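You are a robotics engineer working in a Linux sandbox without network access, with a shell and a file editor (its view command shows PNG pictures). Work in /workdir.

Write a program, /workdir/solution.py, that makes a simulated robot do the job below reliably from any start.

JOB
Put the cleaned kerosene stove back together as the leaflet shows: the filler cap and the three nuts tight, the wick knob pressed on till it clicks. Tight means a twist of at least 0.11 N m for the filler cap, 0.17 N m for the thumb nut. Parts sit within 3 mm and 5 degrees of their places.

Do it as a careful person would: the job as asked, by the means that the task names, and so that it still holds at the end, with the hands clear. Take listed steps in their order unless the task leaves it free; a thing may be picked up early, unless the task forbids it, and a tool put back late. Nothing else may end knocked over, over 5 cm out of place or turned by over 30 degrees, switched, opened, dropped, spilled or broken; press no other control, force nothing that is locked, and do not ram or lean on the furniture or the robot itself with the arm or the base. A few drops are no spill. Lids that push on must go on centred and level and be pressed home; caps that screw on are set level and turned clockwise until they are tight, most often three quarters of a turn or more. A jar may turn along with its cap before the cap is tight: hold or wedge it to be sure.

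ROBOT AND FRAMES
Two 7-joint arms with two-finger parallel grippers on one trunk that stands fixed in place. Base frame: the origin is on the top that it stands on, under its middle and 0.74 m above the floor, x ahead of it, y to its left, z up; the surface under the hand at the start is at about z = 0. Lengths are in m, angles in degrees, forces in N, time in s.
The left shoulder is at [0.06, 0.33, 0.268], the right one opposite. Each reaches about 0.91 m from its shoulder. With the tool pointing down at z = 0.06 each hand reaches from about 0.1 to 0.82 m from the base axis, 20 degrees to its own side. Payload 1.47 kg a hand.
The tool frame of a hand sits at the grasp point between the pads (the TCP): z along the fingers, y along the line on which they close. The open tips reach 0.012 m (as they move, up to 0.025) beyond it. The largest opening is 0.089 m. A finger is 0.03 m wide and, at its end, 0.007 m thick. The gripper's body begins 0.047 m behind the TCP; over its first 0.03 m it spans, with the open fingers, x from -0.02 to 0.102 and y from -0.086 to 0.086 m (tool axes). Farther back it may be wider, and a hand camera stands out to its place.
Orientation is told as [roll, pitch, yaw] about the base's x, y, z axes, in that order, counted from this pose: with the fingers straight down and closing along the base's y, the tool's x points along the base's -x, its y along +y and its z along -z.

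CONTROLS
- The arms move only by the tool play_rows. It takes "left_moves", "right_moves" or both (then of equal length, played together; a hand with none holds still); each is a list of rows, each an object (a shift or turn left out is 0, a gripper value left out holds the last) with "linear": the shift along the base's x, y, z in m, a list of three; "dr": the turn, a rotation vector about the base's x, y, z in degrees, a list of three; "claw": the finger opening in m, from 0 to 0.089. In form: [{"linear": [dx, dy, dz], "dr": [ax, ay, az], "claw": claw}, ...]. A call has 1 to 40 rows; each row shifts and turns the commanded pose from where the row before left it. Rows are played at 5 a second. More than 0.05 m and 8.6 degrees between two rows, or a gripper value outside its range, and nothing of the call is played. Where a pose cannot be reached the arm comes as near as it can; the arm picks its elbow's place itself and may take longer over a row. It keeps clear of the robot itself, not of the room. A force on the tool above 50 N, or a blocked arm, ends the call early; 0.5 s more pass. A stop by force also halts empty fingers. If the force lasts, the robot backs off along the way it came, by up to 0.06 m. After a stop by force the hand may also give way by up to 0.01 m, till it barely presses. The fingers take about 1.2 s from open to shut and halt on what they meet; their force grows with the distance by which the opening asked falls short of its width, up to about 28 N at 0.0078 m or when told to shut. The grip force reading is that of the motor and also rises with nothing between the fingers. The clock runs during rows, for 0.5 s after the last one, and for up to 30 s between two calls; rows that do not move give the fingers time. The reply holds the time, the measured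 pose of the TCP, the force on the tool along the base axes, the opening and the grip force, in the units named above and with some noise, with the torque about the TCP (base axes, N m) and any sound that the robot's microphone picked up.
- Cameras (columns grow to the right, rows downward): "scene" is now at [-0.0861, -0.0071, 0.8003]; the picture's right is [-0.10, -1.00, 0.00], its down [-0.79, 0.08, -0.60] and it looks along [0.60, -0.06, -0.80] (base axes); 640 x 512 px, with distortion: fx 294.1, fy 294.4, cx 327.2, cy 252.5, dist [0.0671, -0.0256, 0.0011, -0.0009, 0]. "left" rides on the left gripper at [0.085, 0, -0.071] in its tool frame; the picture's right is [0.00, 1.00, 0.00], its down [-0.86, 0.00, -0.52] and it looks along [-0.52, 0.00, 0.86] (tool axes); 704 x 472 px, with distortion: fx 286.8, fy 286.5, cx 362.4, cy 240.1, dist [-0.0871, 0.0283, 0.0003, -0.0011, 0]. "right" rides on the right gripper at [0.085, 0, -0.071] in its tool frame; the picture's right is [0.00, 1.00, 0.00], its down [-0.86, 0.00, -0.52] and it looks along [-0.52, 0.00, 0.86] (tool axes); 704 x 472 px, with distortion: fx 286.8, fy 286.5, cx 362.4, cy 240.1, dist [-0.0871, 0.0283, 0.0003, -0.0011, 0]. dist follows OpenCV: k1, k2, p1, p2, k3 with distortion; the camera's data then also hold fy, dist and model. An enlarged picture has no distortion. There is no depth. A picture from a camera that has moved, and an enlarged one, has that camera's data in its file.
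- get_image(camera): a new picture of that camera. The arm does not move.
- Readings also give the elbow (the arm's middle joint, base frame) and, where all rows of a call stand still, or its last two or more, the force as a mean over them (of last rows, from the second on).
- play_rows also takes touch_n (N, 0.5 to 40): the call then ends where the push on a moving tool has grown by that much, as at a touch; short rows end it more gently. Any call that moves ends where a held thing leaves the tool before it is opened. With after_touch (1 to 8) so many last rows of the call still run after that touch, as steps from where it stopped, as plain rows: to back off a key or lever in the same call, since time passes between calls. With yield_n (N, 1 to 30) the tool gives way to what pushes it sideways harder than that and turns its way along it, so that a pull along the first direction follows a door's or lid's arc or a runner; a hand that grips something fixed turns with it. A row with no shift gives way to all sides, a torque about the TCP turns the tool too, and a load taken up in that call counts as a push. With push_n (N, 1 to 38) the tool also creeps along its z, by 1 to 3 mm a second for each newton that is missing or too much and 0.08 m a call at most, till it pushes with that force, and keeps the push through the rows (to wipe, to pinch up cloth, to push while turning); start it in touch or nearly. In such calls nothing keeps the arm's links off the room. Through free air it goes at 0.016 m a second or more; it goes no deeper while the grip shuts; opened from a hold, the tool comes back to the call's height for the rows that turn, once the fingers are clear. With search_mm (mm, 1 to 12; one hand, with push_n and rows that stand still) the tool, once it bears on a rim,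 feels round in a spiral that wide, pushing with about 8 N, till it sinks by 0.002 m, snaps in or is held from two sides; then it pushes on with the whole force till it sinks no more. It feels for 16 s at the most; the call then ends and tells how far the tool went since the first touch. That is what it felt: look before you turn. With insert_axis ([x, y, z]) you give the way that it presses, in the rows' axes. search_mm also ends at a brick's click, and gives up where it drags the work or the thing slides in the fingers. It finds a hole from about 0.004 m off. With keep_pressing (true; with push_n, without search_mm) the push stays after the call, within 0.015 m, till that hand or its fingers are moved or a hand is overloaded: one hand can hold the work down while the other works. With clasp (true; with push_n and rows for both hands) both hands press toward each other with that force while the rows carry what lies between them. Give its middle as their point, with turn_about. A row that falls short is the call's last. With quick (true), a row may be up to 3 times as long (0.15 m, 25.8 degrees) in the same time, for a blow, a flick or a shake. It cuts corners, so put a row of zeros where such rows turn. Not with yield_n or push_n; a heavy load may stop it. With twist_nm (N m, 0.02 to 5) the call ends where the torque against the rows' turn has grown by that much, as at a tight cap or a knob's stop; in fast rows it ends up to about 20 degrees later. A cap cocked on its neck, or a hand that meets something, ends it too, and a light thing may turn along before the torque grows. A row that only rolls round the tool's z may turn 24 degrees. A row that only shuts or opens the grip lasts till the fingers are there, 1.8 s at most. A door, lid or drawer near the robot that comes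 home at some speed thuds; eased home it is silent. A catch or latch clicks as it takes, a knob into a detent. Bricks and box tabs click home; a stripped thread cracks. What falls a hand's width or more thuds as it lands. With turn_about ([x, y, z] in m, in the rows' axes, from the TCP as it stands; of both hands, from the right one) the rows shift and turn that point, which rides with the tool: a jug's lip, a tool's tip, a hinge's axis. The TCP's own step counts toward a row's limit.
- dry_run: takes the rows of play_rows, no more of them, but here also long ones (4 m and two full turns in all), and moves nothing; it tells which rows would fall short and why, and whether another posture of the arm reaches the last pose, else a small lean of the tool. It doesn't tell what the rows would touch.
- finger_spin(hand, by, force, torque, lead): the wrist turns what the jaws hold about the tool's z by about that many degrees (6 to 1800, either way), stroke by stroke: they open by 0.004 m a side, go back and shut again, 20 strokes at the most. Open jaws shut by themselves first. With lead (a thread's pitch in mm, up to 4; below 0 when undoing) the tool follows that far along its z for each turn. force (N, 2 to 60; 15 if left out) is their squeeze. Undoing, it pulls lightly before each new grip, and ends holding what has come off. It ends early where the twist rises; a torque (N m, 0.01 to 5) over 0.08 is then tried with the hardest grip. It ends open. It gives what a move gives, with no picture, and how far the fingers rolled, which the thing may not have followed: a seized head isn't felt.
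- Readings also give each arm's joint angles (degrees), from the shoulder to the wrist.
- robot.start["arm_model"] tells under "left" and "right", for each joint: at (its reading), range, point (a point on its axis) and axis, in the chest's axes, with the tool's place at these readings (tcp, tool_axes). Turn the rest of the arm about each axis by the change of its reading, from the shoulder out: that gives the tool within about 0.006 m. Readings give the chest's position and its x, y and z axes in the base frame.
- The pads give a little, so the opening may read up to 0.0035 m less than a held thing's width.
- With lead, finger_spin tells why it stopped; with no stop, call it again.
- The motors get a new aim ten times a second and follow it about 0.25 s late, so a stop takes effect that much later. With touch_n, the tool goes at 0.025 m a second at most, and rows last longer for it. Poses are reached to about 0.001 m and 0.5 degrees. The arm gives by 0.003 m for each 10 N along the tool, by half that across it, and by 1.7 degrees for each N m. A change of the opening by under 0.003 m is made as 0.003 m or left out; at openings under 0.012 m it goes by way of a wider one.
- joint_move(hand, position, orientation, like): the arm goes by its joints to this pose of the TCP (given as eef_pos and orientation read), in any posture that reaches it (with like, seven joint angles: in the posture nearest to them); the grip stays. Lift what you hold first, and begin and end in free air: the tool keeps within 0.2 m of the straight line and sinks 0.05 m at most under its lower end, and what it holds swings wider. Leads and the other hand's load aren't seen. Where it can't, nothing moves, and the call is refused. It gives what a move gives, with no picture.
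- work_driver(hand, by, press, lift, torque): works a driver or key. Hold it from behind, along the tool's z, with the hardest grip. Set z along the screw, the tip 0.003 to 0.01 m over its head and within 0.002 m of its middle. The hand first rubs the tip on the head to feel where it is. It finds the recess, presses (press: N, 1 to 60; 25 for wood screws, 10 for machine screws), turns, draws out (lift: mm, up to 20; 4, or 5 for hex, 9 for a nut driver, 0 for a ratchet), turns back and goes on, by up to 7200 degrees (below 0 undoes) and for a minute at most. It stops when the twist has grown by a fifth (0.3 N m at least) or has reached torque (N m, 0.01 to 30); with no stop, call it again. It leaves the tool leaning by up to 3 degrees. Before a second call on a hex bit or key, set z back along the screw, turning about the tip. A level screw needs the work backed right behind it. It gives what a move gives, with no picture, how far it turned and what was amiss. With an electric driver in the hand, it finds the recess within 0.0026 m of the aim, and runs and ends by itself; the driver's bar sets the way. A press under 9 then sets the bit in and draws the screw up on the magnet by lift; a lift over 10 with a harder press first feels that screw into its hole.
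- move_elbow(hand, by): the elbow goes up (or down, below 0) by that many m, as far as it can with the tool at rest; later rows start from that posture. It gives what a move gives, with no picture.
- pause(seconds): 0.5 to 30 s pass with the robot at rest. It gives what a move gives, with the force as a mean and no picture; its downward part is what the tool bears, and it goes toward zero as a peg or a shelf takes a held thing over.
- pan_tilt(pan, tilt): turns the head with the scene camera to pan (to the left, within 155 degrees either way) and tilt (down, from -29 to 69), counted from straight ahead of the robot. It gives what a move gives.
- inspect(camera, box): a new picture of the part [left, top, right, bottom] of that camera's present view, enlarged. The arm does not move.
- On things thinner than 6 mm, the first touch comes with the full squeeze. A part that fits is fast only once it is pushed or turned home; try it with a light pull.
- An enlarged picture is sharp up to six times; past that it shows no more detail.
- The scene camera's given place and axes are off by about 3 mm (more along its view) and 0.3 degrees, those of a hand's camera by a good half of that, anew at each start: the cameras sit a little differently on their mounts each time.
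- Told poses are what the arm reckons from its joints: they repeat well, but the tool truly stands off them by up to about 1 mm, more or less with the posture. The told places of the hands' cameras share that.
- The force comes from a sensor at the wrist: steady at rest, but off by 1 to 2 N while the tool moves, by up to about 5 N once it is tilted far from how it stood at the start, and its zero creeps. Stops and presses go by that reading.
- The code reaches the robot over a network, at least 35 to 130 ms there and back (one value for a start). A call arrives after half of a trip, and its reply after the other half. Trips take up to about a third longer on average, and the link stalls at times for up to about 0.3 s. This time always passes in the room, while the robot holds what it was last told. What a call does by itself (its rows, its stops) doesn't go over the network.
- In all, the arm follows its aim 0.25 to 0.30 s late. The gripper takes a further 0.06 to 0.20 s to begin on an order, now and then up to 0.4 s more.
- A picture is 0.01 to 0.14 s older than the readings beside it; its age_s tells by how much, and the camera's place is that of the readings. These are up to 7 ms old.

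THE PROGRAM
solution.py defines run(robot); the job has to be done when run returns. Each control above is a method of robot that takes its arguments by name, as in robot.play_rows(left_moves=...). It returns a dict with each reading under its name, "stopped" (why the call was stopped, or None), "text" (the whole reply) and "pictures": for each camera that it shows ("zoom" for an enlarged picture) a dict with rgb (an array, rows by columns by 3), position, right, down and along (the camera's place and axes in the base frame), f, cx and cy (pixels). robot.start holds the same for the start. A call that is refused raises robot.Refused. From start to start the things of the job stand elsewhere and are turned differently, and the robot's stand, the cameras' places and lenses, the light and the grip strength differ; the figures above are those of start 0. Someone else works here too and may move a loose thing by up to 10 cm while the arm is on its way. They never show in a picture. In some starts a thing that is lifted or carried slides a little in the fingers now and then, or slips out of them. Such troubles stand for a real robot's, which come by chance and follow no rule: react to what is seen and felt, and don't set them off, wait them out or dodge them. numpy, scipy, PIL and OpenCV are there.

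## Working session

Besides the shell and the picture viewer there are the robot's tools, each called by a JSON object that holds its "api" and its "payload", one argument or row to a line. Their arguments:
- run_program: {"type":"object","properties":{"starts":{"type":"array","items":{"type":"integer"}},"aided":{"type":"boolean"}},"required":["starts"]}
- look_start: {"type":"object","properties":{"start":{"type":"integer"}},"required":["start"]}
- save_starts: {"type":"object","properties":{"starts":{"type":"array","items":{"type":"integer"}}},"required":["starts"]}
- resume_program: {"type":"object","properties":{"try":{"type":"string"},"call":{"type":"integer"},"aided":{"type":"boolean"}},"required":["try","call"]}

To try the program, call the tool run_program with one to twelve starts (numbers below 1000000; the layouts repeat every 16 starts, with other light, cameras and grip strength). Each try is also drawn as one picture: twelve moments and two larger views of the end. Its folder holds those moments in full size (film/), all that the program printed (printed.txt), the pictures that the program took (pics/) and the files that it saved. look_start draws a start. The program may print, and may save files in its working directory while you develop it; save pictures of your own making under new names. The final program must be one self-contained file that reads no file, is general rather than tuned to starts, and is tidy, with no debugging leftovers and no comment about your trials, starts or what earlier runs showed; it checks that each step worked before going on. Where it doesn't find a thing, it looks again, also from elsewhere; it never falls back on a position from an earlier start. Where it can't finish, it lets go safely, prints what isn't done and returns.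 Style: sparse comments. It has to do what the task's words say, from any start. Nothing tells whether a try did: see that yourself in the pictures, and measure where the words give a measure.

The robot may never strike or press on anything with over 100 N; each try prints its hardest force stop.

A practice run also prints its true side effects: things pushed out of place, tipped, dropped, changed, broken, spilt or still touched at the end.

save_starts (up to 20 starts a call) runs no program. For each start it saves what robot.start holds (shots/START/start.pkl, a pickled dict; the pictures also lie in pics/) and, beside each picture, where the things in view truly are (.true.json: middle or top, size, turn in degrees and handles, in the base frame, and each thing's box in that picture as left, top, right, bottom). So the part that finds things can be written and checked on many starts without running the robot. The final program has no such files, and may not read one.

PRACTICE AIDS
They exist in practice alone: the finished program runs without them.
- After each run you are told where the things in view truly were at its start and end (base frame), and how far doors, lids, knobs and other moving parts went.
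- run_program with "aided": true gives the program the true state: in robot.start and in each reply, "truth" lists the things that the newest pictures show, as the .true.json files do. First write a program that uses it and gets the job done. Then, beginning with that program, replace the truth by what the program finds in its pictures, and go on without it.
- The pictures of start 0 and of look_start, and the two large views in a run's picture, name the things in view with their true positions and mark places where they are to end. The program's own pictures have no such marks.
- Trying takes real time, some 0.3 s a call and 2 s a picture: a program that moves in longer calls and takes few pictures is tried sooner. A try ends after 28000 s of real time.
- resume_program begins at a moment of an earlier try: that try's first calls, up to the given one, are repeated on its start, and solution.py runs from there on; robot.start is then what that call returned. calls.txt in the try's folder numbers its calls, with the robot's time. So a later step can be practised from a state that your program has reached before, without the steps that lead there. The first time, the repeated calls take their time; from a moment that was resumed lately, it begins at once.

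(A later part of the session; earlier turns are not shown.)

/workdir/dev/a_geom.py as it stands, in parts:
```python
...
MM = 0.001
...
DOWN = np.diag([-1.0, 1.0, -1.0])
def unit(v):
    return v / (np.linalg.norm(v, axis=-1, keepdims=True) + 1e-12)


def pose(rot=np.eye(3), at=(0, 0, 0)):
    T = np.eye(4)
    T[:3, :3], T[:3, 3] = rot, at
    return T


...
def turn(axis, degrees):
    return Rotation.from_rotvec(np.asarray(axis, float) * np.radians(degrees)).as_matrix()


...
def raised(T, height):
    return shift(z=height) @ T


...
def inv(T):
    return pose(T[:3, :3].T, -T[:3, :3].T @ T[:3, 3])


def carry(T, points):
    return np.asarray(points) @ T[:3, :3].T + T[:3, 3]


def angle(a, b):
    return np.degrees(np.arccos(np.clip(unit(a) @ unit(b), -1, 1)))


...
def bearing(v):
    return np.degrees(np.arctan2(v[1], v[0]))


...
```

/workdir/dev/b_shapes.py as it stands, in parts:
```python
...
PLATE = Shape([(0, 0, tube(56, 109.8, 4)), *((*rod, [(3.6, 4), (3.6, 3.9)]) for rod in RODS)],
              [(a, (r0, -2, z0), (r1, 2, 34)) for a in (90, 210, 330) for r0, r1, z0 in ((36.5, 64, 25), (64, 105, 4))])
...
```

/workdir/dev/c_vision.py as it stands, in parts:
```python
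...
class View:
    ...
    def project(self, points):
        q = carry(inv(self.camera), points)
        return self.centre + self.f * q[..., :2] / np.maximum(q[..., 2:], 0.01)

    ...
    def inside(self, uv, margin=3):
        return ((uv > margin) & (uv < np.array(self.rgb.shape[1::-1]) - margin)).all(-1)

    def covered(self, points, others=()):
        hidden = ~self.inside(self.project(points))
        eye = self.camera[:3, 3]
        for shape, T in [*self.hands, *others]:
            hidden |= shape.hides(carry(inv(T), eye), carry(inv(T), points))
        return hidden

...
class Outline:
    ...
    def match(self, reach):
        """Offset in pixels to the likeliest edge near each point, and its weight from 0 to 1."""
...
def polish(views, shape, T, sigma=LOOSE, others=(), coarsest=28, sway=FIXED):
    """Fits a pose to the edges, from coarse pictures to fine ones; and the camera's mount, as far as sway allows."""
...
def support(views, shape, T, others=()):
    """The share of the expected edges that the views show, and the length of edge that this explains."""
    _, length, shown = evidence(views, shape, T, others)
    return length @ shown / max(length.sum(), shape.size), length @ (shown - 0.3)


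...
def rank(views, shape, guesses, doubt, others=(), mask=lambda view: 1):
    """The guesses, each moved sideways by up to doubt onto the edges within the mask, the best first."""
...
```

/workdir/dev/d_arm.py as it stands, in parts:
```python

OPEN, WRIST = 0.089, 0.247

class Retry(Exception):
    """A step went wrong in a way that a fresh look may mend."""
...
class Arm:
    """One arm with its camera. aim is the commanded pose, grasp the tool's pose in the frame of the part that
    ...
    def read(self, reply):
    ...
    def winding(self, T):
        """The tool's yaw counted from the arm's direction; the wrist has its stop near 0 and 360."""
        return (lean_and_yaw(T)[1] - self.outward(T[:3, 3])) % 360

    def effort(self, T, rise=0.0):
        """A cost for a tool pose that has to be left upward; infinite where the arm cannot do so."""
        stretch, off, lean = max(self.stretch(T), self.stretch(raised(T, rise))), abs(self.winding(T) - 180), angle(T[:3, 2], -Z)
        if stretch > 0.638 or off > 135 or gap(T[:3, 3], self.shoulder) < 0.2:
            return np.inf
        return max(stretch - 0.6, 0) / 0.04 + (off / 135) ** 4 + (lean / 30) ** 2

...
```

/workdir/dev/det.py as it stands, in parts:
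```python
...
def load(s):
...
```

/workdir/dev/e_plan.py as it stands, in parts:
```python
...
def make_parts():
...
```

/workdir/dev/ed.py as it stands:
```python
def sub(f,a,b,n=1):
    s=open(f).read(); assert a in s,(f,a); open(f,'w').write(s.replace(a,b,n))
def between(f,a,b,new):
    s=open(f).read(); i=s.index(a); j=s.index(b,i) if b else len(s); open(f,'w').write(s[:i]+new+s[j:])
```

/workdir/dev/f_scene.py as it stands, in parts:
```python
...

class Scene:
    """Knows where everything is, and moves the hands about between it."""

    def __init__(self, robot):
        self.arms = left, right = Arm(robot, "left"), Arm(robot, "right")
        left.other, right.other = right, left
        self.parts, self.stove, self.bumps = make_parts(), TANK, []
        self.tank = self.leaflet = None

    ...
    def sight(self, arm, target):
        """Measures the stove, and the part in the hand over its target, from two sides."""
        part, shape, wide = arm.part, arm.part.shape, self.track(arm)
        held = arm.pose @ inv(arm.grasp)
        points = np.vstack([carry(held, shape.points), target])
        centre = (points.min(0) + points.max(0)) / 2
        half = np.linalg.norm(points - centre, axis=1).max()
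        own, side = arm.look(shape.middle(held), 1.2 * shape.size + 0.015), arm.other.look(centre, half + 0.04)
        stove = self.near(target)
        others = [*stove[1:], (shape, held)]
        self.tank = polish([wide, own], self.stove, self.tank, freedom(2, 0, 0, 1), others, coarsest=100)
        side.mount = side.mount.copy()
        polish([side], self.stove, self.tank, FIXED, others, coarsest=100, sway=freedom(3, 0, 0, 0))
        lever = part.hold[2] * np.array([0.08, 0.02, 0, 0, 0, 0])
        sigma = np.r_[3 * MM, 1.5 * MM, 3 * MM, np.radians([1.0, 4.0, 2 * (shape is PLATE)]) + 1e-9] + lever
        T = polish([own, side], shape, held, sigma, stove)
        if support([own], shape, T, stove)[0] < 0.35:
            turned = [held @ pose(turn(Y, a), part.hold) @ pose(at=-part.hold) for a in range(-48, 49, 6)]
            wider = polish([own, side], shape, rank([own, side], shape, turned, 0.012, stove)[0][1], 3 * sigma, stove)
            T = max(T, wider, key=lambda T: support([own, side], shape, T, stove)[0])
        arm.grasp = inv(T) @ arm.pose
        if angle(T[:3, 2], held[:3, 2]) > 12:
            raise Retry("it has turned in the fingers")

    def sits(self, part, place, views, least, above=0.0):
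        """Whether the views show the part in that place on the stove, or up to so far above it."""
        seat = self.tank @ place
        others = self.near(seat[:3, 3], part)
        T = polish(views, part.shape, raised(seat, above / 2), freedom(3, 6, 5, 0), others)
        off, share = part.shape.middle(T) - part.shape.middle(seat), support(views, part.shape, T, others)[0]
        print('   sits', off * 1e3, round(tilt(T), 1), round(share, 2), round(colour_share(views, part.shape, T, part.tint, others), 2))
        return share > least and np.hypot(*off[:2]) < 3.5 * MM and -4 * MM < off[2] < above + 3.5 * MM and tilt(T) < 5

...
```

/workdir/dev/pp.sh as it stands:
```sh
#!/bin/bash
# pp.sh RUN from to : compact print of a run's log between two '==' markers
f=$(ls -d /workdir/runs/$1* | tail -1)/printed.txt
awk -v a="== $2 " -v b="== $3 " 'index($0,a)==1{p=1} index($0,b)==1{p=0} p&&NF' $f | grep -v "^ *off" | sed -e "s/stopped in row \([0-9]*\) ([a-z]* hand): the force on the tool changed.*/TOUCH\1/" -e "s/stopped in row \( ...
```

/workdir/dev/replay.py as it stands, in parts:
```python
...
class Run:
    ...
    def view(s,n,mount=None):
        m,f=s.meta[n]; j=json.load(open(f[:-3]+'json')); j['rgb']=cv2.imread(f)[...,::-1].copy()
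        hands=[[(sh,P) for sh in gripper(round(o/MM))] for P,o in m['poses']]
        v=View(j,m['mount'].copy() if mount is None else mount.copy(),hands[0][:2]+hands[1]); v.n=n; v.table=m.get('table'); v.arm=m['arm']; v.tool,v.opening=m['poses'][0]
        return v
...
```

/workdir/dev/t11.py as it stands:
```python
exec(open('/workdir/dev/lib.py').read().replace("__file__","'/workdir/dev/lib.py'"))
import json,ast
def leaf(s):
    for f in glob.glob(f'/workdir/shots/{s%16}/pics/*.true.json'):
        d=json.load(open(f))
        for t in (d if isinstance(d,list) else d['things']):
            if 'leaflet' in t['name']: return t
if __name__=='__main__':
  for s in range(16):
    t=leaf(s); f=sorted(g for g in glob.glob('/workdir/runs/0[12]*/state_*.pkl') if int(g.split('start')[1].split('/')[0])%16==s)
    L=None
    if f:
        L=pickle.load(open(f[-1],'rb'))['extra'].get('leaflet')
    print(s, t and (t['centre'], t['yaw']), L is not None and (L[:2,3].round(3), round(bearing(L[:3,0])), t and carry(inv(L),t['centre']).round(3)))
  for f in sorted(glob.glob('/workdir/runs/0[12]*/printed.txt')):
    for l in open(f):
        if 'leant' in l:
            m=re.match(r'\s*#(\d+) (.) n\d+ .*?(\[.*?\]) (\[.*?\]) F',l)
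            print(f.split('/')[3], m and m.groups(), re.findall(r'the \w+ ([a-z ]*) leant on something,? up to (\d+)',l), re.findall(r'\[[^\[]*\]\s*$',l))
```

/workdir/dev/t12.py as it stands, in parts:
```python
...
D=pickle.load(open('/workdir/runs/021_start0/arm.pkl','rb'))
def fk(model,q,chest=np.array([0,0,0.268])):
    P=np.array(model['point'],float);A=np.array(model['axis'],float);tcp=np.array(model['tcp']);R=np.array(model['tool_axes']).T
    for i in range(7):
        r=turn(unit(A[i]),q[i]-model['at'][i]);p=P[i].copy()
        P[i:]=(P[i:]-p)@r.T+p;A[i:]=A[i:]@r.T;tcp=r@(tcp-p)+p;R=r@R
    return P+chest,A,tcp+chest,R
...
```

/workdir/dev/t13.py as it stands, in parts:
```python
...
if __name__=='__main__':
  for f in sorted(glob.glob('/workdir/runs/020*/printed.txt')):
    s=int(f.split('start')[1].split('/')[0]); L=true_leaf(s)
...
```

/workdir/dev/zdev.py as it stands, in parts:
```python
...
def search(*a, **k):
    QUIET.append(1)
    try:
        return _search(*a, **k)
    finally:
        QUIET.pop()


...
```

```bash
cd /workdir/dev; ./pp.sh 020_start64 13 99 | grep -v "^ *fit" | grep -E "twist_nm|nip|tightened|TRUE|come tight|n3 .*w 0.02" | tail -42 | cut -c1-150; grep -h -E "tightened" ../runs/020*/printed.txt | awk '{printf "%s/%s/%s/%s ", $2,$3,$4,substr($5,1,1)}'
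```

```text
 #1019 l n32 {'twist_nm': 0.2} [492.2 -62.5 208.8] [-0.2 0.2 11.3] F [-1.2 1.0 3.9] Tz0.0 w 0.0249 
 #1026 l n32 {'twist_nm': 0.2} [491.8 -62.7 208.1] [0.1 -0.3 11.2] F [-1.1 1.0 3.5] Tz0.02 w 0.0249 
 #1034 l n32 {'twist_nm': 0.2} [491.5 -62.9 207.2] [0.0 0.0 10.6] F [-2.2 1.6 3.3] Tz0.01 w 0.024 
 #1041 l n32 {'twist_nm': 0.2} [492.0 -62.8 208.4] [0.3 0.0 11.1] F [-1.3 0.2 3.1] Tz0.01 w 0.0249 
 #1050 l n32 {'twist_nm': 0.2} [492.5 -62.6 207.6] [0.3 -0.4 10.8] F [2.4 0.3 1.6] Tz0.01 w 0.0243 
 #1057 l n32 {'twist_nm': 0.2} [492.0 -62.7 208.0] [-0.3 -0.2 11.1] F [-1.4 3.0 2.5] Tz0.01 w 0.0243 
 #1064 l n32 {'twist_nm': 0.2} [491.8 -62.7 206.9] [-0.2 0.1 10.6] F [0.1 1.3 2.5] Tz0.12 w 0.0249 
 #1070 l n32 {'twist_nm': 0.2} [491.5 -62.8 206.6] [-0.1 0.0 10.8] F [0.1 0.4 -0.1] Tz-0.05 w 0.0243 
 #1077 l n32 {'twist_nm': 0.2} [491.6 -62.9 206.9] [-0.2 -0.2 10.9] F [-0.2 0.0 -0.2] Tz0.06 w 0.0243 
 #1084 l n32 {'twist_nm': 0.2} [491.2 -63.1 206.0] [0.1 0.2 10.6] F [-2.0 3.0 0.6] Tz0.07 w 0.0243 
 #1093 l n32 {'twist_nm': 0.2} [491.6 -62.5 206.2] [-0.2 0.1 10.8] F [-0.2 -0.8 -0.4] Tz0.04 w 0.0249 
 #1100 l n32 {'twist_nm': 0.2} [491.6 -62.9 206.8] [0.0 0.0 11.1] F [0.0 0.2 0.1] Tz0.1 w 0.0249 
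 tightened 13 230 3219 False
 TRUE kerosene stove tank [0.447 0.013 0.094] 91.0 0 [0.0 0.187]
 TRUE thumb nut [0.49 0.09 0.183] -124.0 0 [0.176 0.19]
 TRUE thumb nut [0.492 -0.062 0.183] -179.0 0 [0.176 0.19]
 TRUE thumb nut [0.359 0.012 0.183] 101.0 0 [0.176 0.19]
thumb nut: it does not come tight
 #1116 l n32 {'twist_nm': 0.2} [491.6 -63.7 207.8] [-0.1 0.0 -120.6] F [0.4 -0.2 0.0] Tz-0.17 w 0.0249 TWIST3
 #1121 l n3 [492.0 -62.9 207.9] [0.0 0.1 -121.8] F [-0.6 1.1 0.9] Tz0.18 w 0.0249 
 #1122 l n3 [491.9 -63.1 207.9] [0.0 0.1 -123.3] F [-0.9 0.5 0.3] Tz0.16 w 0.0249 
 #1123 l n3 [492.0 -62.9 207.8] [0.0 0.0 -124.7] F [0.1 -0.2 -0.2] Tz0.22 w 0.0249 
 #1124 l n3 [492.1 -62.8 208.0] [0.0 0.0 -126.2] F [0.8 -0.7 -0.3] Tz0.17 w 0.0249 
 #1125 l n3 [492.1 -62.8 208.0] [0.1 0.0 -127.9] F [0.2 -0.8 -0.3] Tz0.15 w 0.0249 
 #1126 l n3 [492.1 -62.7 208.0] [0.1 0.0 -129.2] F [0.3 -0.9 -0.2] Tz0.12 w 0.0249 
 #1127 l n3 [492.1 -62.8 208.0] [0.1 0.0 -130.9] F [0.7 -1.0 0.0] Tz0.14 w 0.0249 
 #1128 l n3 [492.1 -62.8 208.0] [0.1 0.0 -132.5] F [-0.3 0.4 0.4] Tz0.12 w 0.0249 
 #1129 l n3 [492.0 -62.8 208.0] [0.1 0.0 -133.9] F [0.6 -1.0 -0.4] Tz0.1 w 0.0249 
 #1130 l n3 [492.1 -62.8 208.0] [0.1 0.0 -135.5] F [0.2 -0.4 -0.1] Tz0.06 w 0.0243 
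 #1131 l n3 [492.1 -62.8 207.9] [0.1 0.0 -136.9] F [-0.6 0.1 0.3] Tz0.05 w 0.0243 
 #1132 l n3 [492.1 -62.7 207.9] [0.1 0.0 -138.4] F [-0.4 0.2 -0.5] Tz0.01 w 0.0243 
 #1133 l n3 [492.3 -62.5 207.9] [0.1 0.0 -141.7] F [0.1 0.1 -0.1] Tz0.04 w 0.024 
 #1134 l n3 [492.1 -62.8 207.9] [0.0 0.1 -143.1] F [-0.5 2.0 0.1] Tz0.14 w 0.024 
 #1135 l n3 [492.0 -62.9 207.9] [-0.1 0.1 -144.3] F [-0.3 -0.1 -0.3] Tz0.17 w 0.0237 
 #1136 l n3 [492.1 -62.8 207.9] [0.0 0.1 -145.7] F [1.0 -1.1 -0.3] Tz0.21 w 0.024 
 #1137 l n3 [492.1 -62.8 207.9] [-0.1 0.1 -147.2] F [-0.2 -0.1 0.0] Tz0.26 w 0.024 
 nip [0.19 0.17 0.23 0.18 0.16 0.13 0.15 0.13 0.11 0.07 0.06 0.02 0.05 0.15 0.18 0.22 0.27]
 tightened 1 230 30 True
 TRUE kerosene stove tank [0.447 0.013 0.094] 91.0 0 [0.0 0.187]
 TRUE thumb nut [0.49 0.09 0.183] -124.0 0 [0.176 0.19]
 TRUE thumb nut [0.492 -0.062 0.183] 179.0 0 [0.176 0.19]
 TRUE thumb nut [0.359 0.012 0.183] 101.0 0 [0.176 0.19]
12/150/725/T 18/120/2114/T 10/210/2103/T 13/230/3219/F 1/230/30/T 5/150/753/T 13/200/2233/T 13/190/2104/T 10/210/2097/T 8/150/782/T 11/220/2230/T 10/210/2105/T 11/220/2259/T 8/120/746/T 15/140/2102/T 11/220/2222/T 13/190/2127/T 8/120/715/T 12/180/2163/T 11/200/2222/T 21/120/2094/T 14/170/842/T 5/140/712/T 10/220/2220/T 13/230/3220/F 1/180/30/T 11/220/2426/T 14/90/748/T 10/220/2203/T 13/160/2102/T 10/210/2112/T 41/20/715/T 9/230/2088/T 10/220/2204/T 16/190/2210/T 5/140/721/T 10/210/2110/T 9/230/2095/T 16/190/2154/T 12/70/726/T 9/240/2115/T 17/130/2223/T 11/190/2111/T 10/90/721/T 13/220/2247/T 12/230/2560/T 13/170/2116/T 
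```

```bash
cd /workdir/dev; ./pp.sh 020_start79 8 9 | sed -n 8,70p | cut -c1-150
```

```text
 #483 r n8 {t18} [645.2 -270.4 143.0] [0.2 0.1 -117.5] F [0.0 -0.1 -0.4] Tz0.02 w 0.0148 
 #484 r n3 [644.9 -270.2 153.2] [0.3 0.1 -117.5] F [0.2 0.0 -0.5] Tz0.02 w 0.0148 
 #485 r n6 [645.4 -270.4 309.3] [0.2 -0.3 -117.6] F [0.2 -0.1 -0.5] Tz0.02 w 0.0148 
 #486 r n7 [537.4 -143.0 309.1] [0.5 0.0 -155.6] F [0.0 -0.1 -0.4] Tz0.03 w 0.0148 
 fit STOVE [487] d [ 0.442 -0.061 0. ] r [ 0. 0. -0.009] sup [0.74]
 fit STOVE [487 488] d [0.027 0.014 0. ] r [ 0. 0. -0.054] sup [0.73 0.74]
 fit STOVE [489] d [-0. 0. 0.] r [-0. -0. 0.] sway [0.063 1.385 0. ] sup [0.86]
 fit POST [488 489] d [ 3.692 1.322 -4.546] r [ 1.327 -3.304 0.03 ] sup [0.66 0.36]
 #490 r n2 [540.3 -141.9 313.6] [0.0 -3.4 -155.5] F [0.1 0.0 -0.2] Tz0.03 w 0.0148 
 #491 r n2 [540.3 -142.0 313.6] [0.0 -3.4 -155.5] F [0.1 0.0 -0.5] Tz0.03 w 0.0148 
 fit STOVE [492] d [-0.422 0.316 0. ] r [ 0. 0. -0.024] sup [0.74]
 fit STOVE [492 493] d [ 0.097 0.048 -0. ] r [ 0. 0. -0.013] sup [0.73 0.73]
 fit STOVE [494] d [-0. 0. 0.] r [ 0. -0. 0.] sway [-0.217 1.302 0. ] sup [0.85]
 fit POST [493 494] d [-1.713 0.072 -2.903] r [ 0.812 -1.109 -0.001] sup [0.54 0.39]
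 #495 r n1 [543.9 -139.8 315.9] [0.4 -4.8 -155.6] F [0.1 0.0 -0.5] Tz0.04 w 0.0148 
 #496 r n2 [543.7 -139.8 316.0] [0.4 -4.7 -155.6] F [0.0 0.0 -0.5] Tz0.04 w 0.0148 
 fit STOVE [497] d [ 0.18 -0.24 -0. ] r [0. 0. 0.039] sup [0.73]
 fit STOVE [497 498] d [ 0.078 -0.022 -0. ] r [ 0. 0. -0.002] sup [0.74 0.74]
 fit STOVE [499] d [-0. 0. 0.] r [ 0. -0. 0.] sway [0.081 1.365 0. ] sup [0.85]
 fit POST [498 499] d [-1.41 -1.109 -6.121] r [ 0.314 -1.461 -0.024] sup [0.47 0.47]
 #500 r n1 [548.0 -138.8 322.3] [-0.4 -6.1 -155.5] F [0.2 -0.1 -0.6] Tz0.04 w 0.0148 
 #501 r n2 [547.9 -138.9 322.1] [-0.3 -6.1 -155.5] F [0.1 -0.1 -0.5] Tz0.04 w 0.0148 
 fit STOVE [502] d [-0.337 0.213 0. ] r [ 0. 0. -0.035] sup [0.74]
 fit STOVE [502 503] d [ 0.144 -0.033 -0. ] r [ 0. 0. -0.014] sup [0.74 0.73]
 fit STOVE [504] d [-0. 0. 0.] r [-0. -0. 0.] sway [-0.153 1.264 0. ] sup [0.86]
 fit POST [503 504] d [ 1.127 1.331 -1.221] r [ 1.396 -3.637 -0.064] sup [0.37 0.38]
 #505 r n2 [554.5 -137.0 322.7] [-0.2 -10.1 -155.6] F [0.0 -0.1 -0.4] Tz0.04 w 0.0148 
 #506 r n2 [554.4 -137.0 322.6] [-0.2 -10.1 -155.6] F [0.0 0.0 -0.3] Tz0.04 w 0.0148 
 #507 r n4 [554.3 -136.9 303.4] [-0.2 -10.1 -155.6] F [0.1 0.1 -0.5] Tz0.05 w 0.0148 
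 #508 r n7 {t4} [554.5 -137.0 300.0] [-0.2 -10.1 -155.6] F [0.4 0.1 0.4] Tz0.05 w 0.0148 TOUCH6
 #509 r n2 [554.5 -137.0 300.0] [-0.2 -10.1 -155.6] F [0.3 0.1 0.4] Tz0.05 w 0.0148 
 entered 0.4894 [ 0.281 0.101 126.496]
 #510 r n5 {'push_n': 6 'insert_axis': [0 0 -1] 'search_mm': 4} [548.0 -141.5 277.8] [-1.2 -9.6 -155.5] F [-0.1 0.5 -0.9] Tz0.05 w 0.0148 stopped in r
 #511 r n2 [548.1 -141.4 278.0] [-1.1 -9.7 -155.5] F [-0.6 0.2 -1.0] Tz0.06 w 0.0148 
 entered 22.4894 [ -6.129 -2.356 104.416]
 load [-0.6 0.2 -0.7] height 104.5105
 #512 r n9 {t3} [547.8 -141.5 277.3] [-1.1 -9.5 -155.5] F [0.1 0.3 -0.5] Tz0.05 w 0.0148 TOUCH2
 #513 r n2 [547.8 -141.5 277.3] [-1.1 -9.6 -155.5] F [-0.1 0.2 -0.5] Tz0.06 w 0.0148 
 load [-0.1 0.2 -0.2] height 103.8105
 #514 r n9 {t4} [548.0 -141.7 277.3] [-1.1 -9.5 -155.5] F [-0.1 0.2 -0.2] Tz0.06 w 0.0148 TOUCH2
 #515 r n2 [548.0 -141.7 277.3] [-1.1 -9.5 -155.5] F [0.0 0.2 -0.5] Tz0.05 w 0.0148 
 load [ 0. 0.2 -0.2] height 103.8105
 #516 r n9 {t5} [548.0 -141.7 277.1] [-1.1 -9.5 -155.5] F [-0.4 0.0 -0.1] Tz0.06 w 0.0148 TOUCH3
 short 103.6105
 #517 r n2 [548.0 -141.7 277.1] [-1.1 -9.5 -155.5] F [-0.4 0.1 -0.4] Tz0.06 w 0.0148 
 #518 r n1 [548.9 -141.6 276.9] [-1.1 -9.5 -155.5] F [0.3 0.1 -0.2] Tz0.05 w 0.0252 
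 #519 r n2 [548.9 -141.6 276.9] [-1.1 -9.5 -155.5] F [0.2 0.1 -0.1] Tz0.05 w 0.0252 
 fit POST [520 521] d [2.137 0.25 1.146] r [ 0.368 -0.819 -0.015] sup [0.89 0.63]
 sits [ 1.336 -0.11 1.139] 0.9 0.82 0.63
REPORT spacer post: [-1 0 0] t0/0
STATE 9 call 522
```

```bash
cd /workdir/dev; cat replay.py; ls ../runs/020_start79/pics | sed -n '1,4p;200,204p'; ./pp.sh 020_start79 8 9 | sed -n 1,8p | cut -c1-150
```

```text
exec(open('/workdir/dev/lib.py').read().replace("__file__","'/workdir/dev/lib.py'"))
import json
S=lambda k: globals()[k] if isinstance(k,str) else Shape(*k)
class Run:
    def __init__(s,name):
        s.dir=sorted(glob.glob('/workdir/runs/%s*'%name))[-1]
        d=pickle.load(open(s.dir+'/log.pkl','rb')); s.fits=d['fits'] or []; s.log=d
        files=sorted(glob.glob(s.dir+'/pics/*_zoom.png'),key=lambda f:int(f.split('/')[-1].split('_')[0]))
        s.meta={m['n']:(m,f) for m,f in zip(d['views'],files)}
    def view(s,n,mount=None):
        m,f=s.meta[n]; j=json.load(open(f[:-3]+'json')); j['rgb']=cv2.imread(f)[...,::-1].copy()
        hands=[[(sh,P) for sh in gripper(round(o/MM))] for P,o in m['poses']]
        v=View(j,m['mount'].copy() if mount is None else mount.copy(),hands[0][:2]+hands[1]); v.n=n; v.table=m.get('table'); v.arm=m['arm']; v.tool,v.opening=m['poses'][0]
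        return v
    def fit(s,name,n):
        for k,vs,T0,T,oth in s.fits[::-1]:
            if (k if isinstance(k,str) else 'STOVE')==name and n in [a for a,_ in vs]:
                return [s.view(a,m) for a,m in vs],S(k),T0,T,[(S(a),P) for a,P in oth]
    def show(s,ns,cols=2,W=704,crop=None):
        ims=[]
        for n in ns:
            im=None
            for k,vs,T0,T,oth in s.fits:
                for a,m in vs:
                    if a==n:
                        v=s.view(a,m)
                        if im is not None: v.rgb=im
                        im=overlay(v,[(S(k),T)],[(S(a),P) for a,P in oth])
            ims.append(im if im is not None else s.view(n).rgb)
        sheet(ims,cols,W,labels=ns)
if __name__=='__main__':
    Run(sys.argv[1]).show([int(a) for a in sys.argv[4:]],int(sys.argv[2]),int(sys.argv[3]))
000_left.json
000_left.png
000_right.json
000_right.png
389_zoom.png
390_zoom.json
390_zoom.png
394_zoom.json
394_zoom.png
== 8 spacer post t None
 #477 r n9 [645.3 -270.5 233.8] [-0.2 0.0 -118.1] F [0.1 0.1 -0.1] Tz0.02 w 0.0247 
 #478 r n4 [644.9 -270.4 174.8] [-0.2 0.0 -117.5] F [0.1 -0.1 -0.3] Tz0.04 w 0.0247 
 fit POST [479] d [0.398 0.107 0.286] r [-0. 0. 0.] sup [0.94]
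 #480 r n4 [645.3 -270.2 155.3] [-0.2 0.0 -117.5] F [0.1 -0.1 0.0] Tz0.03 w 0.0247 
 #481 r n12 {t4} [645.3 -270.4 107.3] [-0.2 -0.1 -117.5] F [0.0 0.1 -0.3] Tz0.03 w 0.0247 
 #482 r n1 [645.3 -270.2 108.4] [0.3 0.1 -117.5] F [0.5 -0.4 0.2] Tz0.03 w 0.0156 
 #483 r n8 {t18} [645.2 -270.4 143.0] [0.2 0.1 -117.5] F [0.0 -0.1 -0.4] Tz0.02 w 0.0148 
```

```bash
cd /workdir/dev; python3 replay.py 020_start79 2 640 488 489 503 504
```

```text
(no output)
```

View /workdir/pics/a.png

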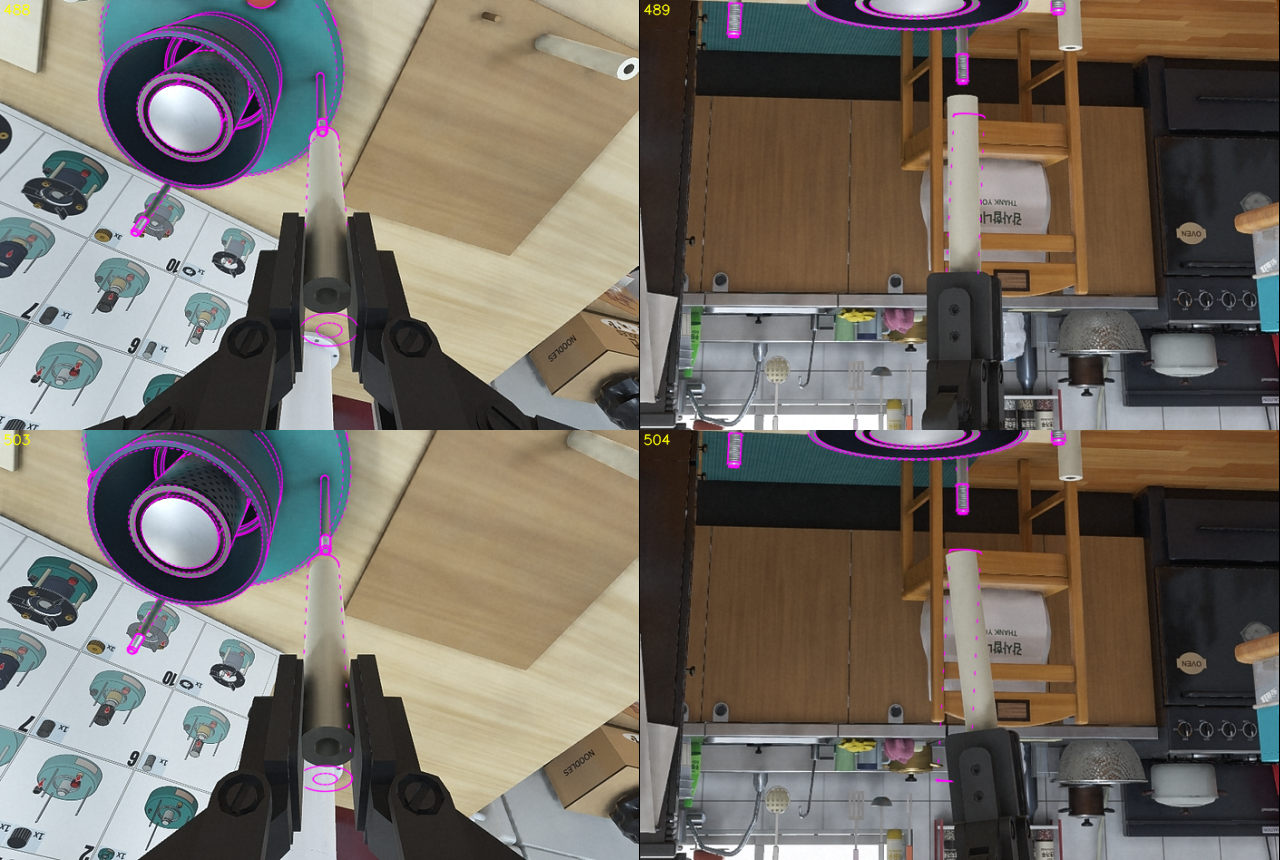

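```bash
cd /workdir/dev; python3 - <<'E'
import re,glob,collections,numpy as np
S=collections.defaultdict(list)
for f in sorted(glob.glob('/workdir/runs/0[12]*/printed.txt')):
    if int(f.split('/')[3][:3])<17: continue
    L=open(f).read().split('\n')
    for i,l in enumerate(L):
        m=re.match(r'\s*fit (\w+) \[(\d+), (\d+)\] d \[(.*?)\] r \[(.*?)\] sway .* sup \[(.*?)\]',l)
        if m and m[1] not in('STOVE','TANK') and 'STOVE' in L[i-1] or m and m[1] not in('STOVE','TANK') and 'TANK' in L[i-1] and 'sits' not in L[i+1]:
            if 'sits' in L[i+1]: continue
            d=np.array(m[4].split(),float);r=np.array(m[5].split(),float);s=np.array(m[6].split(','),float)
            S[m[1]].append((*s,np.linalg.norm(d),np.linalg.norm(r)))
            if np.linalg.norm(d)>4.5 or np.linalg.norm(r)>4.5: print(f.split('/')[3],m[1],m[2],d.round(1),r.round(1),s)
for k,v in S.items():
    v=np.array(v); print(k,len(v),'own',np.percentile(v[:,0],[0,5,25,50]).round(2),'side',np.percentile(v[:,1],[0,5,25,50]).round(2))
E
```

```text
017_start33 PLATE 510 [ -4.9 -11.    0.4] [-5.3  1.7  0.9] [0.4  0.35]
017_start33 PLATE 520 [ 0.8  3.8 -3.4] [ 1.1  0.2 -0. ] [0.39 0.66]
017_start35 PLATE 536 [ 1.5 -2.6 -9.7] [-7.  -5.3  0. ] [0.82 0.82]
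017_start36 PLATE 467 [-4.7  5.6 -2.4] [-0.   3.4 -0.9] [0.34 0.31]
017_start41 PLATE 539 [ 0.6 -1.6 -5.8] [-3.8 -0.9  0.2] [0.58 0.43]
017_start41 PLATE 544 [ 0.  -1.3 -4. ] [-4.6 -1.3  0. ] [0.85 0.86]
017_start43 CHIMNEY 433 [-2.8  4.6  4.4] [2.4 2.  0. ] [0.39 0.56]
017_start43 CHIMNEY 444 [ 2.3 -5.3  0.9] [-1.3 -0.4  0. ] [0.38 0.49]
017_start43 CHIMNEY 463 [ 0.4  1.6 -5.9] [ 1.  -0.6  0. ] [0.3  0.43]
017_start43 PLATE 597 [-3.   1.6 -6. ] [-1.2  7.4 -0. ] [0.37 0.81]
017_start43 PLATE 602 [ 2.3 -1.6 -4.2] [-0.5  2.4 -0.6] [0.4  0.74]
017_start43 PLATE 607 [-3.3  0.2 -4.4] [-0.4  2.3  0.9] [0.66 0.79]
017_start44 CHIMNEY 461 [ 0.4  1.3 -6.8] [0.1 0.2 0. ] [0.81 0.7 ]
020_start66 PLATE 557 [-0.2 -0.1 -5.5] [ 0.1 -0.3  0. ] [0.7  0.77]
020_start72 INNER 319 [-2.3 -0.3  2.4] [-2.7  4.1  0. ] [0.42 0.49]
020_start77 KNOB 64 [ 1.2 -1.9 -1.1] [-4.4 -3.6  0. ] [0.62 0.41]
020_start77 KNOB 80 [-0.3  0.5  0.3] [5.3 4.7 0.1] [0.65 0.74]
020_start79 INNER 344 [-1.6 -5.2  0.7] [-2.3  0.1  0. ] [0.71 0.83]
020_start79 POST 488 [ 3.7  1.3 -4.5] [ 1.3 -3.3  0. ] [0.66 0.36]
020_start79 POST 498 [-1.4 -1.1 -6.1] [ 0.3 -1.5 -0. ] [0.47 0.47]
KNOB 50 own [0.49 0.55 0.59 0.64] side [0.41 0.57 0.68 0.74]
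CAP 42 own [0.52 0.57 0.67 0.72] side [0.39 0.57 0.74 0.78]
RING 39 own [0.25 0.5  0.63 0.66] side [0.37 0.6  0.66 0.7 ]
GUIDE 38 own [0.25 0.55 0.75 0.78] side [0.5  0.74 0.78 0.82]
INNER 43 own [0.42 0.52 0.63 0.7 ] side [0.33 0.37 0.61 0.69]
OUTER 36 own [0.64 0.68 0.77 0.8 ] side [0.69 0.71 0.77 0.78]
CHIMNEY 42 own [0.3  0.38 0.73 0.78] side [0.43 0.49 0.7  0.76]
POST 57 own [0.37 0.58 0.68 0.74] side [0.36 0.45 0.72 0.81]
PLATE 47 own [0.25 0.33 0.43 0.71] side [0.23 0.23 0.67 0.79]
NUT 56 own [0.19 0.73 0.83 0.89] side [0.2  0.25 0.48 0.68]
```

```bash
cd /workdir/dev; cp -r . /tmp/dev_before_021 2>/dev/null; python3 - <<'E'
from ed import *
between('f_scene.py','        lever = part.hold[2]','    def sits(','''        T = in_hand(part, [own, side], held, stove)
        arm.grasp = inv(T) @ arm.pose
        if angle(T[:3, 2], held[:3, 2]) > 12:
            raise Retry("it has turned in the fingers")

''')
sub('f_scene.py','''class Scene:''','''def in_hand(part, views, held, others):
    """The pose of a held part, which may have slid or swung in the fingers."""
    shape, lever = part.shape, part.hold[2] * np.array([0.08, 0.02, 0, 0, 0, 0])
    sigma = np.r_[3 * MM, 1.5 * MM, 3 * MM, np.radians([1.0, 4.0, 2 * (shape is PLATE)]) + 1e-9] + lever
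    T = polish(views, shape, held, sigma, others)
    share = support(views, shape, T, others)[0]
    if share < 0.7:
        guesses = [raised(held, -slid) @ pose(turn(Y, swung), part.hold) @ pose(at=-part.hold)
                   for slid in np.arange(0, part.depth + shape.height - part.hold[2], 7 * MM) for swung in range(-48, 49, 6)]
        moved, better = search(views, shape, guesses, 0.008, 2 * sigma, others, 4)
        T = moved if better > share + 0.05 else T
    return T


class Scene:''')
E
cat ed.py; grep -n "def sight" -A22 f_scene.py; cat > t14.py <<'E'
exec(open('/workdir/dev/replay.py').read().split("if __name__")[0])
rng=np.random.default_rng(int(sys.argv[1]))
P={p.shape:p for p in make_parts()}
for run in sys.argv[2:]:
    R=Run(run); seen=set()
    for i,(k,vs,T0,T,oth) in enumerate(R.fits):
        if isinstance(k,str) and k!='TANK' and len(vs)==2 and i and len(R.fits[i-1][1])==1 and R.fits[i-1][1][0][0]==vs[1][0] and k not in seen:
            seen.add(k); views=[R.view(a,m) for a,m in vs]; sh=S(k); p=P[sh]; others=[(S(a),Q) for a,Q in oth]
            t=time.time(); A=in_hand(p,views,T0,others); t=time.time()-t
            def err(B,T): return f'{np.linalg.norm(B[:3,3]-T[:3,3])*1e3:.1f}/{angle(B[:3,2],T[:3,2]):.1f}/{support(views,sh,B,others)[0]:.2f}'
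            out=[f'{run[-2:]} {k:8s} {support(views,sh,T,others)[0]:.2f} new {err(A,T)} {t:.1f}s']
            for _ in range(2):
                s=rng.uniform(0.3,0.8)*min(p.depth+sh.height-p.hold[2],0.028); a=rng.choice([0,rng.uniform(-20,20)])
                G=raised(A,s)@pose(turn(Y,a),p.hold)@pose(at=-p.hold)
                out.append(f'| {s*1e3:.0f},{a:.0f}: '+err(in_hand(p,views,G,others),A))
            print(*out,flush=True)
E
(python3 t14.py 0 020_start79 020_start72 020_start77 > o0 &  python3 t14.py 1 020_start66 020_start71 020_start74 > o1; wait); cat o0 o1
```

```text
def sub(f,a,b,n=1):
    s=open(f).read(); assert a in s,(f,a); open(f,'w').write(s.replace(a,b,n))
def between(f,a,b,new):
    s=open(f).read(); i=s.index(a); j=s.index(b,i) if b else len(s); open(f,'w').write(s[:i]+new+s[j:])
154:    def sight(self, arm, target):
155-        """Measures the stove, and the part in the hand over its target, from two sides."""
156-        part, shape, wide = arm.part, arm.part.shape, self.track(arm)
157-        held = arm.pose @ inv(arm.grasp)
158-        points = np.vstack([carry(held, shape.points), target])
159-        centre = (points.min(0) + points.max(0)) / 2
160-        half = np.linalg.norm(points - centre, axis=1).max()
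161-        own, side = arm.look(shape.middle(held), 1.2 * shape.size + 0.015), arm.other.look(centre, half + 0.04)
162-        stove = self.near(target)
163-        others = [*stove[1:], (shape, held)]
164-        self.tank = polish([wide, own], self.stove, self.tank, freedom(2, 0, 0, 1), others, coarsest=100)
165-        side.mount = side.mount.copy()
166-        polish([side], self.stove, self.tank, FIXED, others, coarsest=100, sway=freedom(3, 0, 0, 0))
167-        T = in_hand(part, [own, side], held, stove)
168-        arm.grasp = inv(T) @ arm.pose
169-        if angle(T[:3, 2], held[:3, 2]) > 12:
170-            raise Retry("it has turned in the fingers")
171-
172-    def sits(self, part, place, views, least, above=0.0):
173-        """Whether the views show the part in that place on the stove, or up to so far above it."""
174-        seat = self.tank @ place
175-        others = self.near(seat[:3, 3], part)
176-        T = polish(views, part.shape, raised(seat, above / 2), freedom(3, 6, 5, 0), others)
79 KNOB     0.65 new 0.0/0.0/0.65 0.4s | 9,0: 0.3/0.2/0.65 | 4,0: 0.0/0.2/0.65
79 CAP      0.75 new 0.0/0.0/0.75 0.0s | 9,4: 0.3/0.7/0.77 | 7,17: 0.2/0.7/0.77
79 RING     0.65 new 0.0/0.0/0.65 0.9s | 17,0: 0.1/0.2/0.66 | 8,9: 0.0/0.1/0.66
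79 GUIDE    0.81 new 0.0/0.0/0.81 0.1s | 9,0: 0.0/0.0/0.81 | 10,-3: 0.0/0.0/0.81
79 INNER    0.76 new 0.0/0.0/0.76 0.1s | 4,0: 6.7/3.1/0.52 | 8,5: 10.0/0.8/0.55
79 OUTER    0.82 new 0.0/0.0/0.82 0.1s | 14,20: 0.0/0.0/0.82 | 18,6: 0.0/0.0/0.82
79 CHIMNEY  0.83 new 0.0/0.0/0.83 0.2s | 15,-4: 0.0/0.0/0.82 | 16,0: 0.0/0.0/0.83
79 POST     0.91 new 0.0/0.0/0.91 0.1s | 13,-1: 0.0/0.0/0.91 | 21,-6: 0.0/0.0/0.91
66 KNOB     0.67 new 0.0/0.0/0.67 0.5s | 8,0: 0.1/0.3/0.67 | 11,0: 0.0/0.1/0.67
66 CAP      0.73 new 0.0/0.0/0.73 0.0s | 6,0: 0.1/0.3/0.73 | 7,0: 0.1/0.3/0.74
66 RING     0.70 new 0.0/0.0/0.70 0.1s | 16,2: 0.0/0.0/0.70 | 17,0: 0.0/0.0/0.70
66 GUIDE    0.82 new 0.0/0.0/0.82 0.1s | 12,0: 0.0/0.0/0.82 | 9,0: 0.0/0.0/0.82
66 INNER    0.75 new 0.0/0.0/0.75 0.1s | 9,0: 0.0/0.0/0.76 | 11,0: 0.0/0.0/0.75
66 OUTER    0.82 new 0.0/0.0/0.82 0.1s | 19,2: 0.0/0.0/0.82 | 11,0: 0.0/0.0/0.82
66 CHIMNEY  0.78 new 0.0/0.0/0.78 0.2s | 13,0: 0.0/0.0/0.78 | 17,5: 0.0/0.0/0.79
66 POST     0.76 new 0.0/0.0/0.76 0.1s | 21,-18: 0.0/0.0/0.76 | 15,-18: 0.0/0.0/0.76
66 PLATE    0.74 new 0.0/0.0/0.74 0.3s | 13,0: 0.0/0.0/0.74 | 9,14: 0.0/0.0/0.74
66 NUT      0.83 new 0.0/0.0/0.83 0.0s | 5,0: 0.0/0.1/0.84 | 3,13: 0.0/0.1/0.83
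71 KNOB     0.69 new 0.0/0.0/0.69 0.5s | 9,11: 0.0/0.1/0.69 | 10,0: 0.0/0.1/0.69
71 CAP      0.63 new 0.0/0.0/0.63 0.4s | 4,14: 7.3/2.7/0.57 | 9,-1: 7.3/2.7/0.57
71 RING     0.64 new 0.0/0.0/0.64 0.9s | 10,-20: 0.0/0.0/0.64 | 16,13: 0.0/0.0/0.64
71 GUIDE    0.77 new 0.0/0.0/0.77 0.1s | 10,-11: 0.0/0.0/0.77 | 15,19: 0.0/0.0/0.77
71 INNER    0.68 new 0.0/0.0/0.68 0.7s | 5,0: 0.0/0.0/0.68 | 7,4: 0.0/0.0/0.68
71 OUTER    0.76 new 0.0/0.0/0.76 0.1s | 9,0: 0.0/0.0/0.76 | 20,15: 0.0/0.0/0.76
71 CHIMNEY  0.72 new 0.0/0.0/0.72 0.2s | 15,-10: 0.0/0.0/0.72 | 10,13: 0.0/0.0/0.72
71 POST     0.70 new 0.0/0.0/0.70 1.0s | 9,0: 0.0/0.0/0.70 | 14,0: 0.0/0.0/0.70Traceback (most recent call last):
  File "/workdir/dev/t14.py", line 15, in <module>
    out.append(f'| {s*1e3:.0f},{a:.0f}: '+err(in_hand(p,views,G,others),A))
                                              ~~~~~~~^^^^^^^^^^^^^^^^^^
  File "/workdir/dev/f_scene.py", line 16, in in_hand
    moved, better = search(views, shape, guesses, 0.008, 2 * sigma, others, 4)
                    ~~~~~~^^^^^^^^^^^^^^^^^^^^^^^^^^^^^^^^^^^^^^^^^^^^^^^^^^^^
  File "/workdir/dev/c_vision.py", line 241, in search
    fits = [polish(views, shape, T, sigma, others) for _, T in rank(views, shape, guesses, doubt, others)[:keep]]
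                                                               ~~~~^^^^^^^^^^^^^^^^^^^^^^^^^^^^^^^^^^^^^^
  File "/workdir/dev/c_vision.py", line 230, in rank
    score = Outline(view, shape, T, others).sweep(edge_map, reach)
  File "/workdir/dev/c_vision.py", line 142, in sweep
    return np.tensordot(self.length.astype(np.float32), windows[direction, v, u], 1) - 0.2 * self.length.sum()
                                                        ~~~~~~~^^^^^^^^^^^^^^^^^
IndexError: index 76 is out of bounds for axis 2 with size 69
Traceback (most recent call last):
  File "/workdir/dev/t14.py", line 15, in <module>
    out.append(f'| {s*1e3:.0f},{a:.0f}: '+err(in_hand(p,views,G,others),A))
                                              ~~~~~~~^^^^^^^^^^^^^^^^^^
  File "/workdir/dev/f_scene.py", line 16, in in_hand
    moved, better = search(views, shape, guesses, 0.008, 2 * sigma, others, 4)
                    ~~~~~~^^^^^^^^^^^^^^^^^^^^^^^^^^^^^^^^^^^^^^^^^^^^^^^^^^^^
  File "/workdir/dev/c_vision.py", line 241, in search
    fits = [polish(views, shape, T, sigma, others) for _, T in rank(views, shape, guesses, doubt, others)[:keep]]
                                                               ~~~~^^^^^^^^^^^^^^^^^^^^^^^^^^^^^^^^^^^^^^
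  File "/workdir/dev/c_vision.py", line 230, in rank
    score = Outline(view, shape, T, others).sweep(edge_map, reach)
  File "/workdir/dev/c_vision.py", line 142, in sweep
    return np.tensordot(self.length.astype(np.float32), windows[direction, v, u], 1) - 0.2 * self.length.sum()
                                                        ~~~~~~~^^^^^^^^^^^^^^^^^
IndexError: index 71 is out of bounds for axis 2 with size 69
```

```bash
cd /workdir/dev; python3 - <<'E'
from ed import *
between('f_scene.py','    T = polish(views, shape, held, sigma, others)','class Scene','''    slid = [raised(held, -by) for by in np.arange(0, part.depth + shape.height - part.hold[2], 5 * MM)]
    swung = [T @ pose(turn(Y, by), part.hold) @ pose(at=-part.hold) for T in slid[::2] for by in range(-48, 49, 6)]
    guesses = slid + [T for _, T in rank(views, shape, swung, 0.008, others)[:4]]
    fits = [polish(views, shape, T, sigma if T is held else 2 * sigma, others) for T in [held, *guesses[1:]]]
    return max(fits, key=lambda T: support(views, shape, T, others)[0] + 0.04 * (T is fits[0]))


''')
sub('c_vision.py','''        hidden = ~self.inside(self.project(points))
''','''        hidden = ~self.inside(self.project(points)) | (carry(inv(self.camera), points)[:, 2] < 0.02)
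''')
E
(python3 t14.py 0 020_start79 020_start72 020_start77 020_start64 > o0 &  python3 t14.py 1 020_start66 020_start71 020_start74 020_start70 > o1; wait); cat o0 o1 | awk '{split($5,a,"/"); split($9,b,"/"); split($12,c,"/"); n++; if (a[1]>0.6||b[1]>0.8||c[1]>0.8||a[2]>1||b[2]>1.5||c[2]>1.5) print; t+=$6} END {print n, t/n}'
```

```text
72 KNOB     0.60 new 1.2/3.8/0.65 0.6s | 10,-10: 0.0/0.0/0.66 | 5,-7: 0.0/0.0/0.65
72 INNER    0.45 new 9.8/4.4/0.63 0.9s | 8,0: 0.0/0.0/0.63 | 10,0: 0.0/0.0/0.63
77 KNOB     0.55 new 2.7/6.4/0.68 0.6s | 8,-11: 0.1/0.3/0.68 | 11,-9: 0.0/0.1/0.68
64 CAP      0.53 new 2.6/1.0/0.71 0.6s | 8,18: 0.1/0.3/0.72 | 9,0: 0.2/0.4/0.73
64 INNER    0.75 new 0.0/0.0/0.75 1.0s | 6,20: 13.6/19.1/0.55 | 5,0: 0.0/0.1/0.75
71 CAP      0.63 new 0.0/0.0/0.63 0.5s | 4,14: 0.3/1.8/0.59 | 9,-1: 0.1/0.4/0.64
71 NUT      0.28 new 6.5/31.5/0.38 0.5s | 4,0: 8.7/26.0/0.73 | 4,9: 8.7/25.8/0.74
74 GUIDE    0.35 new 8.6/2.3/0.80 1.0s | 8,0: 0.0/0.0/0.79 | 14,0: 0.0/0.0/0.80
74 INNER    0.64 new 0.0/0.0/0.64 0.8s | 8,14: 0.0/0.0/0.64 | 7,-2: 4.7/1.0/0.61
80 1.41625
```

```bash
cd /workdir/dev; python3 - <<'E'
from ed import *
sub('d_arm.py','OPEN, WRIST = 0.089, 0.247','OPEN, WRIST, LINKS = 0.089, 0.247, np.array([0.2977, 0.3512])')
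sub('d_arm.py','''    def effort(self''','''    def posture(self, T):
        """The joint angles for a tool pose, with the elbow at its highest."""
        axis = T[:3, 2]
        forearm = hub = T[:3, 3] - WRIST * axis - self.shoulder
        for _ in range(2):
            wrist = hub - 0.076 * unit(forearm - (forearm @ axis) * axis)
            span = np.linalg.norm(wrist)
            corners = np.degrees(np.arccos(np.clip((span ** 2 + LINKS ** 2 - LINKS[::-1] ** 2) / (2 * span * LINKS), -1, 1)))
            upper, lower = angle(wrist, Z) + [-1, 1] * (corners + [10.2, 12.8])
            frame = turn(Z, bearing(wrist)) @ turn(Y, lower)
            forearm = frame[:, 2]
        return self.side * np.array([-bearing(wrist), 0, 0, 0, bearing(axis @ frame), 0, self.winding(T) - 180]) + [
            0, upper, 0, lower - upper, 0, angle(axis, forearm), 0]

    def clearance(self, joints):
        """The room between the upper arm, which bulges to its inner side, and the leaflet's top edge."""
        frame = pose(turn(Z, -self.side * joints[0]) @ turn(Y, joints[1]), self.shoulder)
        edge = carry(inv(frame), self.ledge) * [1, -self.side, 1]
        return np.linalg.norm(edge - np.clip(edge, [0, 0, 0.1], [0, 0.04, 0.25]), axis=1).min() - 0.08

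    def effort(self''')
E
cat > t15.py <<'E'
exec(open('/workdir/dev/t13.py').read().split("if __name__")[0])
arms={}
for h in('left','right'):
    a=arms[h[0]]=Arm.__new__(Arm); a.side=1 if h=='left' else -1; a.shoulder=np.array([0.06,0.33*a.side,0.268]); a.name=h
rows=[]
for f in sorted(glob.glob('/workdir/runs/020*/printed.txt')):
    s=int(f.split('/')[3].split('start')[1]); L=pickle.load(open(f.replace('printed.txt','state_0.pkl'),'rb'))['extra']['leaflet']
    for a in arms.values(): a.ledge=carry(L,[[-0.134,y,0.265] for y in np.linspace(-.21,.21,22)])
    out=[]
    for l in open(f):
        m=re.match(r'\s*#(\d+) (.) n\d+ (?:\{.*?\})? ?(\[.*?\]) (\[.*?\]) F',l)
        if not m: continue
        T=pose(Rotation.from_euler('xyz',eval(m[4]),degrees=True).as_matrix()@DOWN,np.array(eval(m[3]))*MM); a=arms[m[2]]
        q=a.posture(T); P,A,tcp,R=fk(D['model'][a.name],q)
        out.append([s,int(m[1]),*q,a.clearance(q),'leant' in l,np.linalg.norm(tcp-T[:3,3]),angle(R[:,2],T[:3,2]),angle(R[:,0],T[:3,0])])
    o=np.array(out); rows.append(o); ok=o[o[:,10]==0]
    print(s,'j4 max %.0f |j5| max %.0f j6 min %.0f'%(o[:,5].max(),abs(o[:,6]).max(),o[:,7].min()),'clear free',np.sort(ok[:,9])[[0,5,20,100]].round(3),'leant',o[o[:,10]==1][:,9].round(3),'err',np.percentile(o[:,11:],[50,99],axis=0).round(3).ravel())
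E
python3 t15.py
```

```text
Traceback (most recent call last):
  File "/workdir/dev/t15.py", line 1, in <module>
    exec(open('/workdir/dev/t13.py').read().split("if __name__")[0])
    ~~~~^^^^^^^^^^^^^^^^^^^^^^^^^^^^^^^^^^^^^^^^^^^^^^^^^^^^^^^^^^^^
  File "<string>", line 1
    exec(open('/workdir/dev/t12.py').read().split("
                                                  ^
SyntaxError: unterminated string literal (detected at line 1)
```

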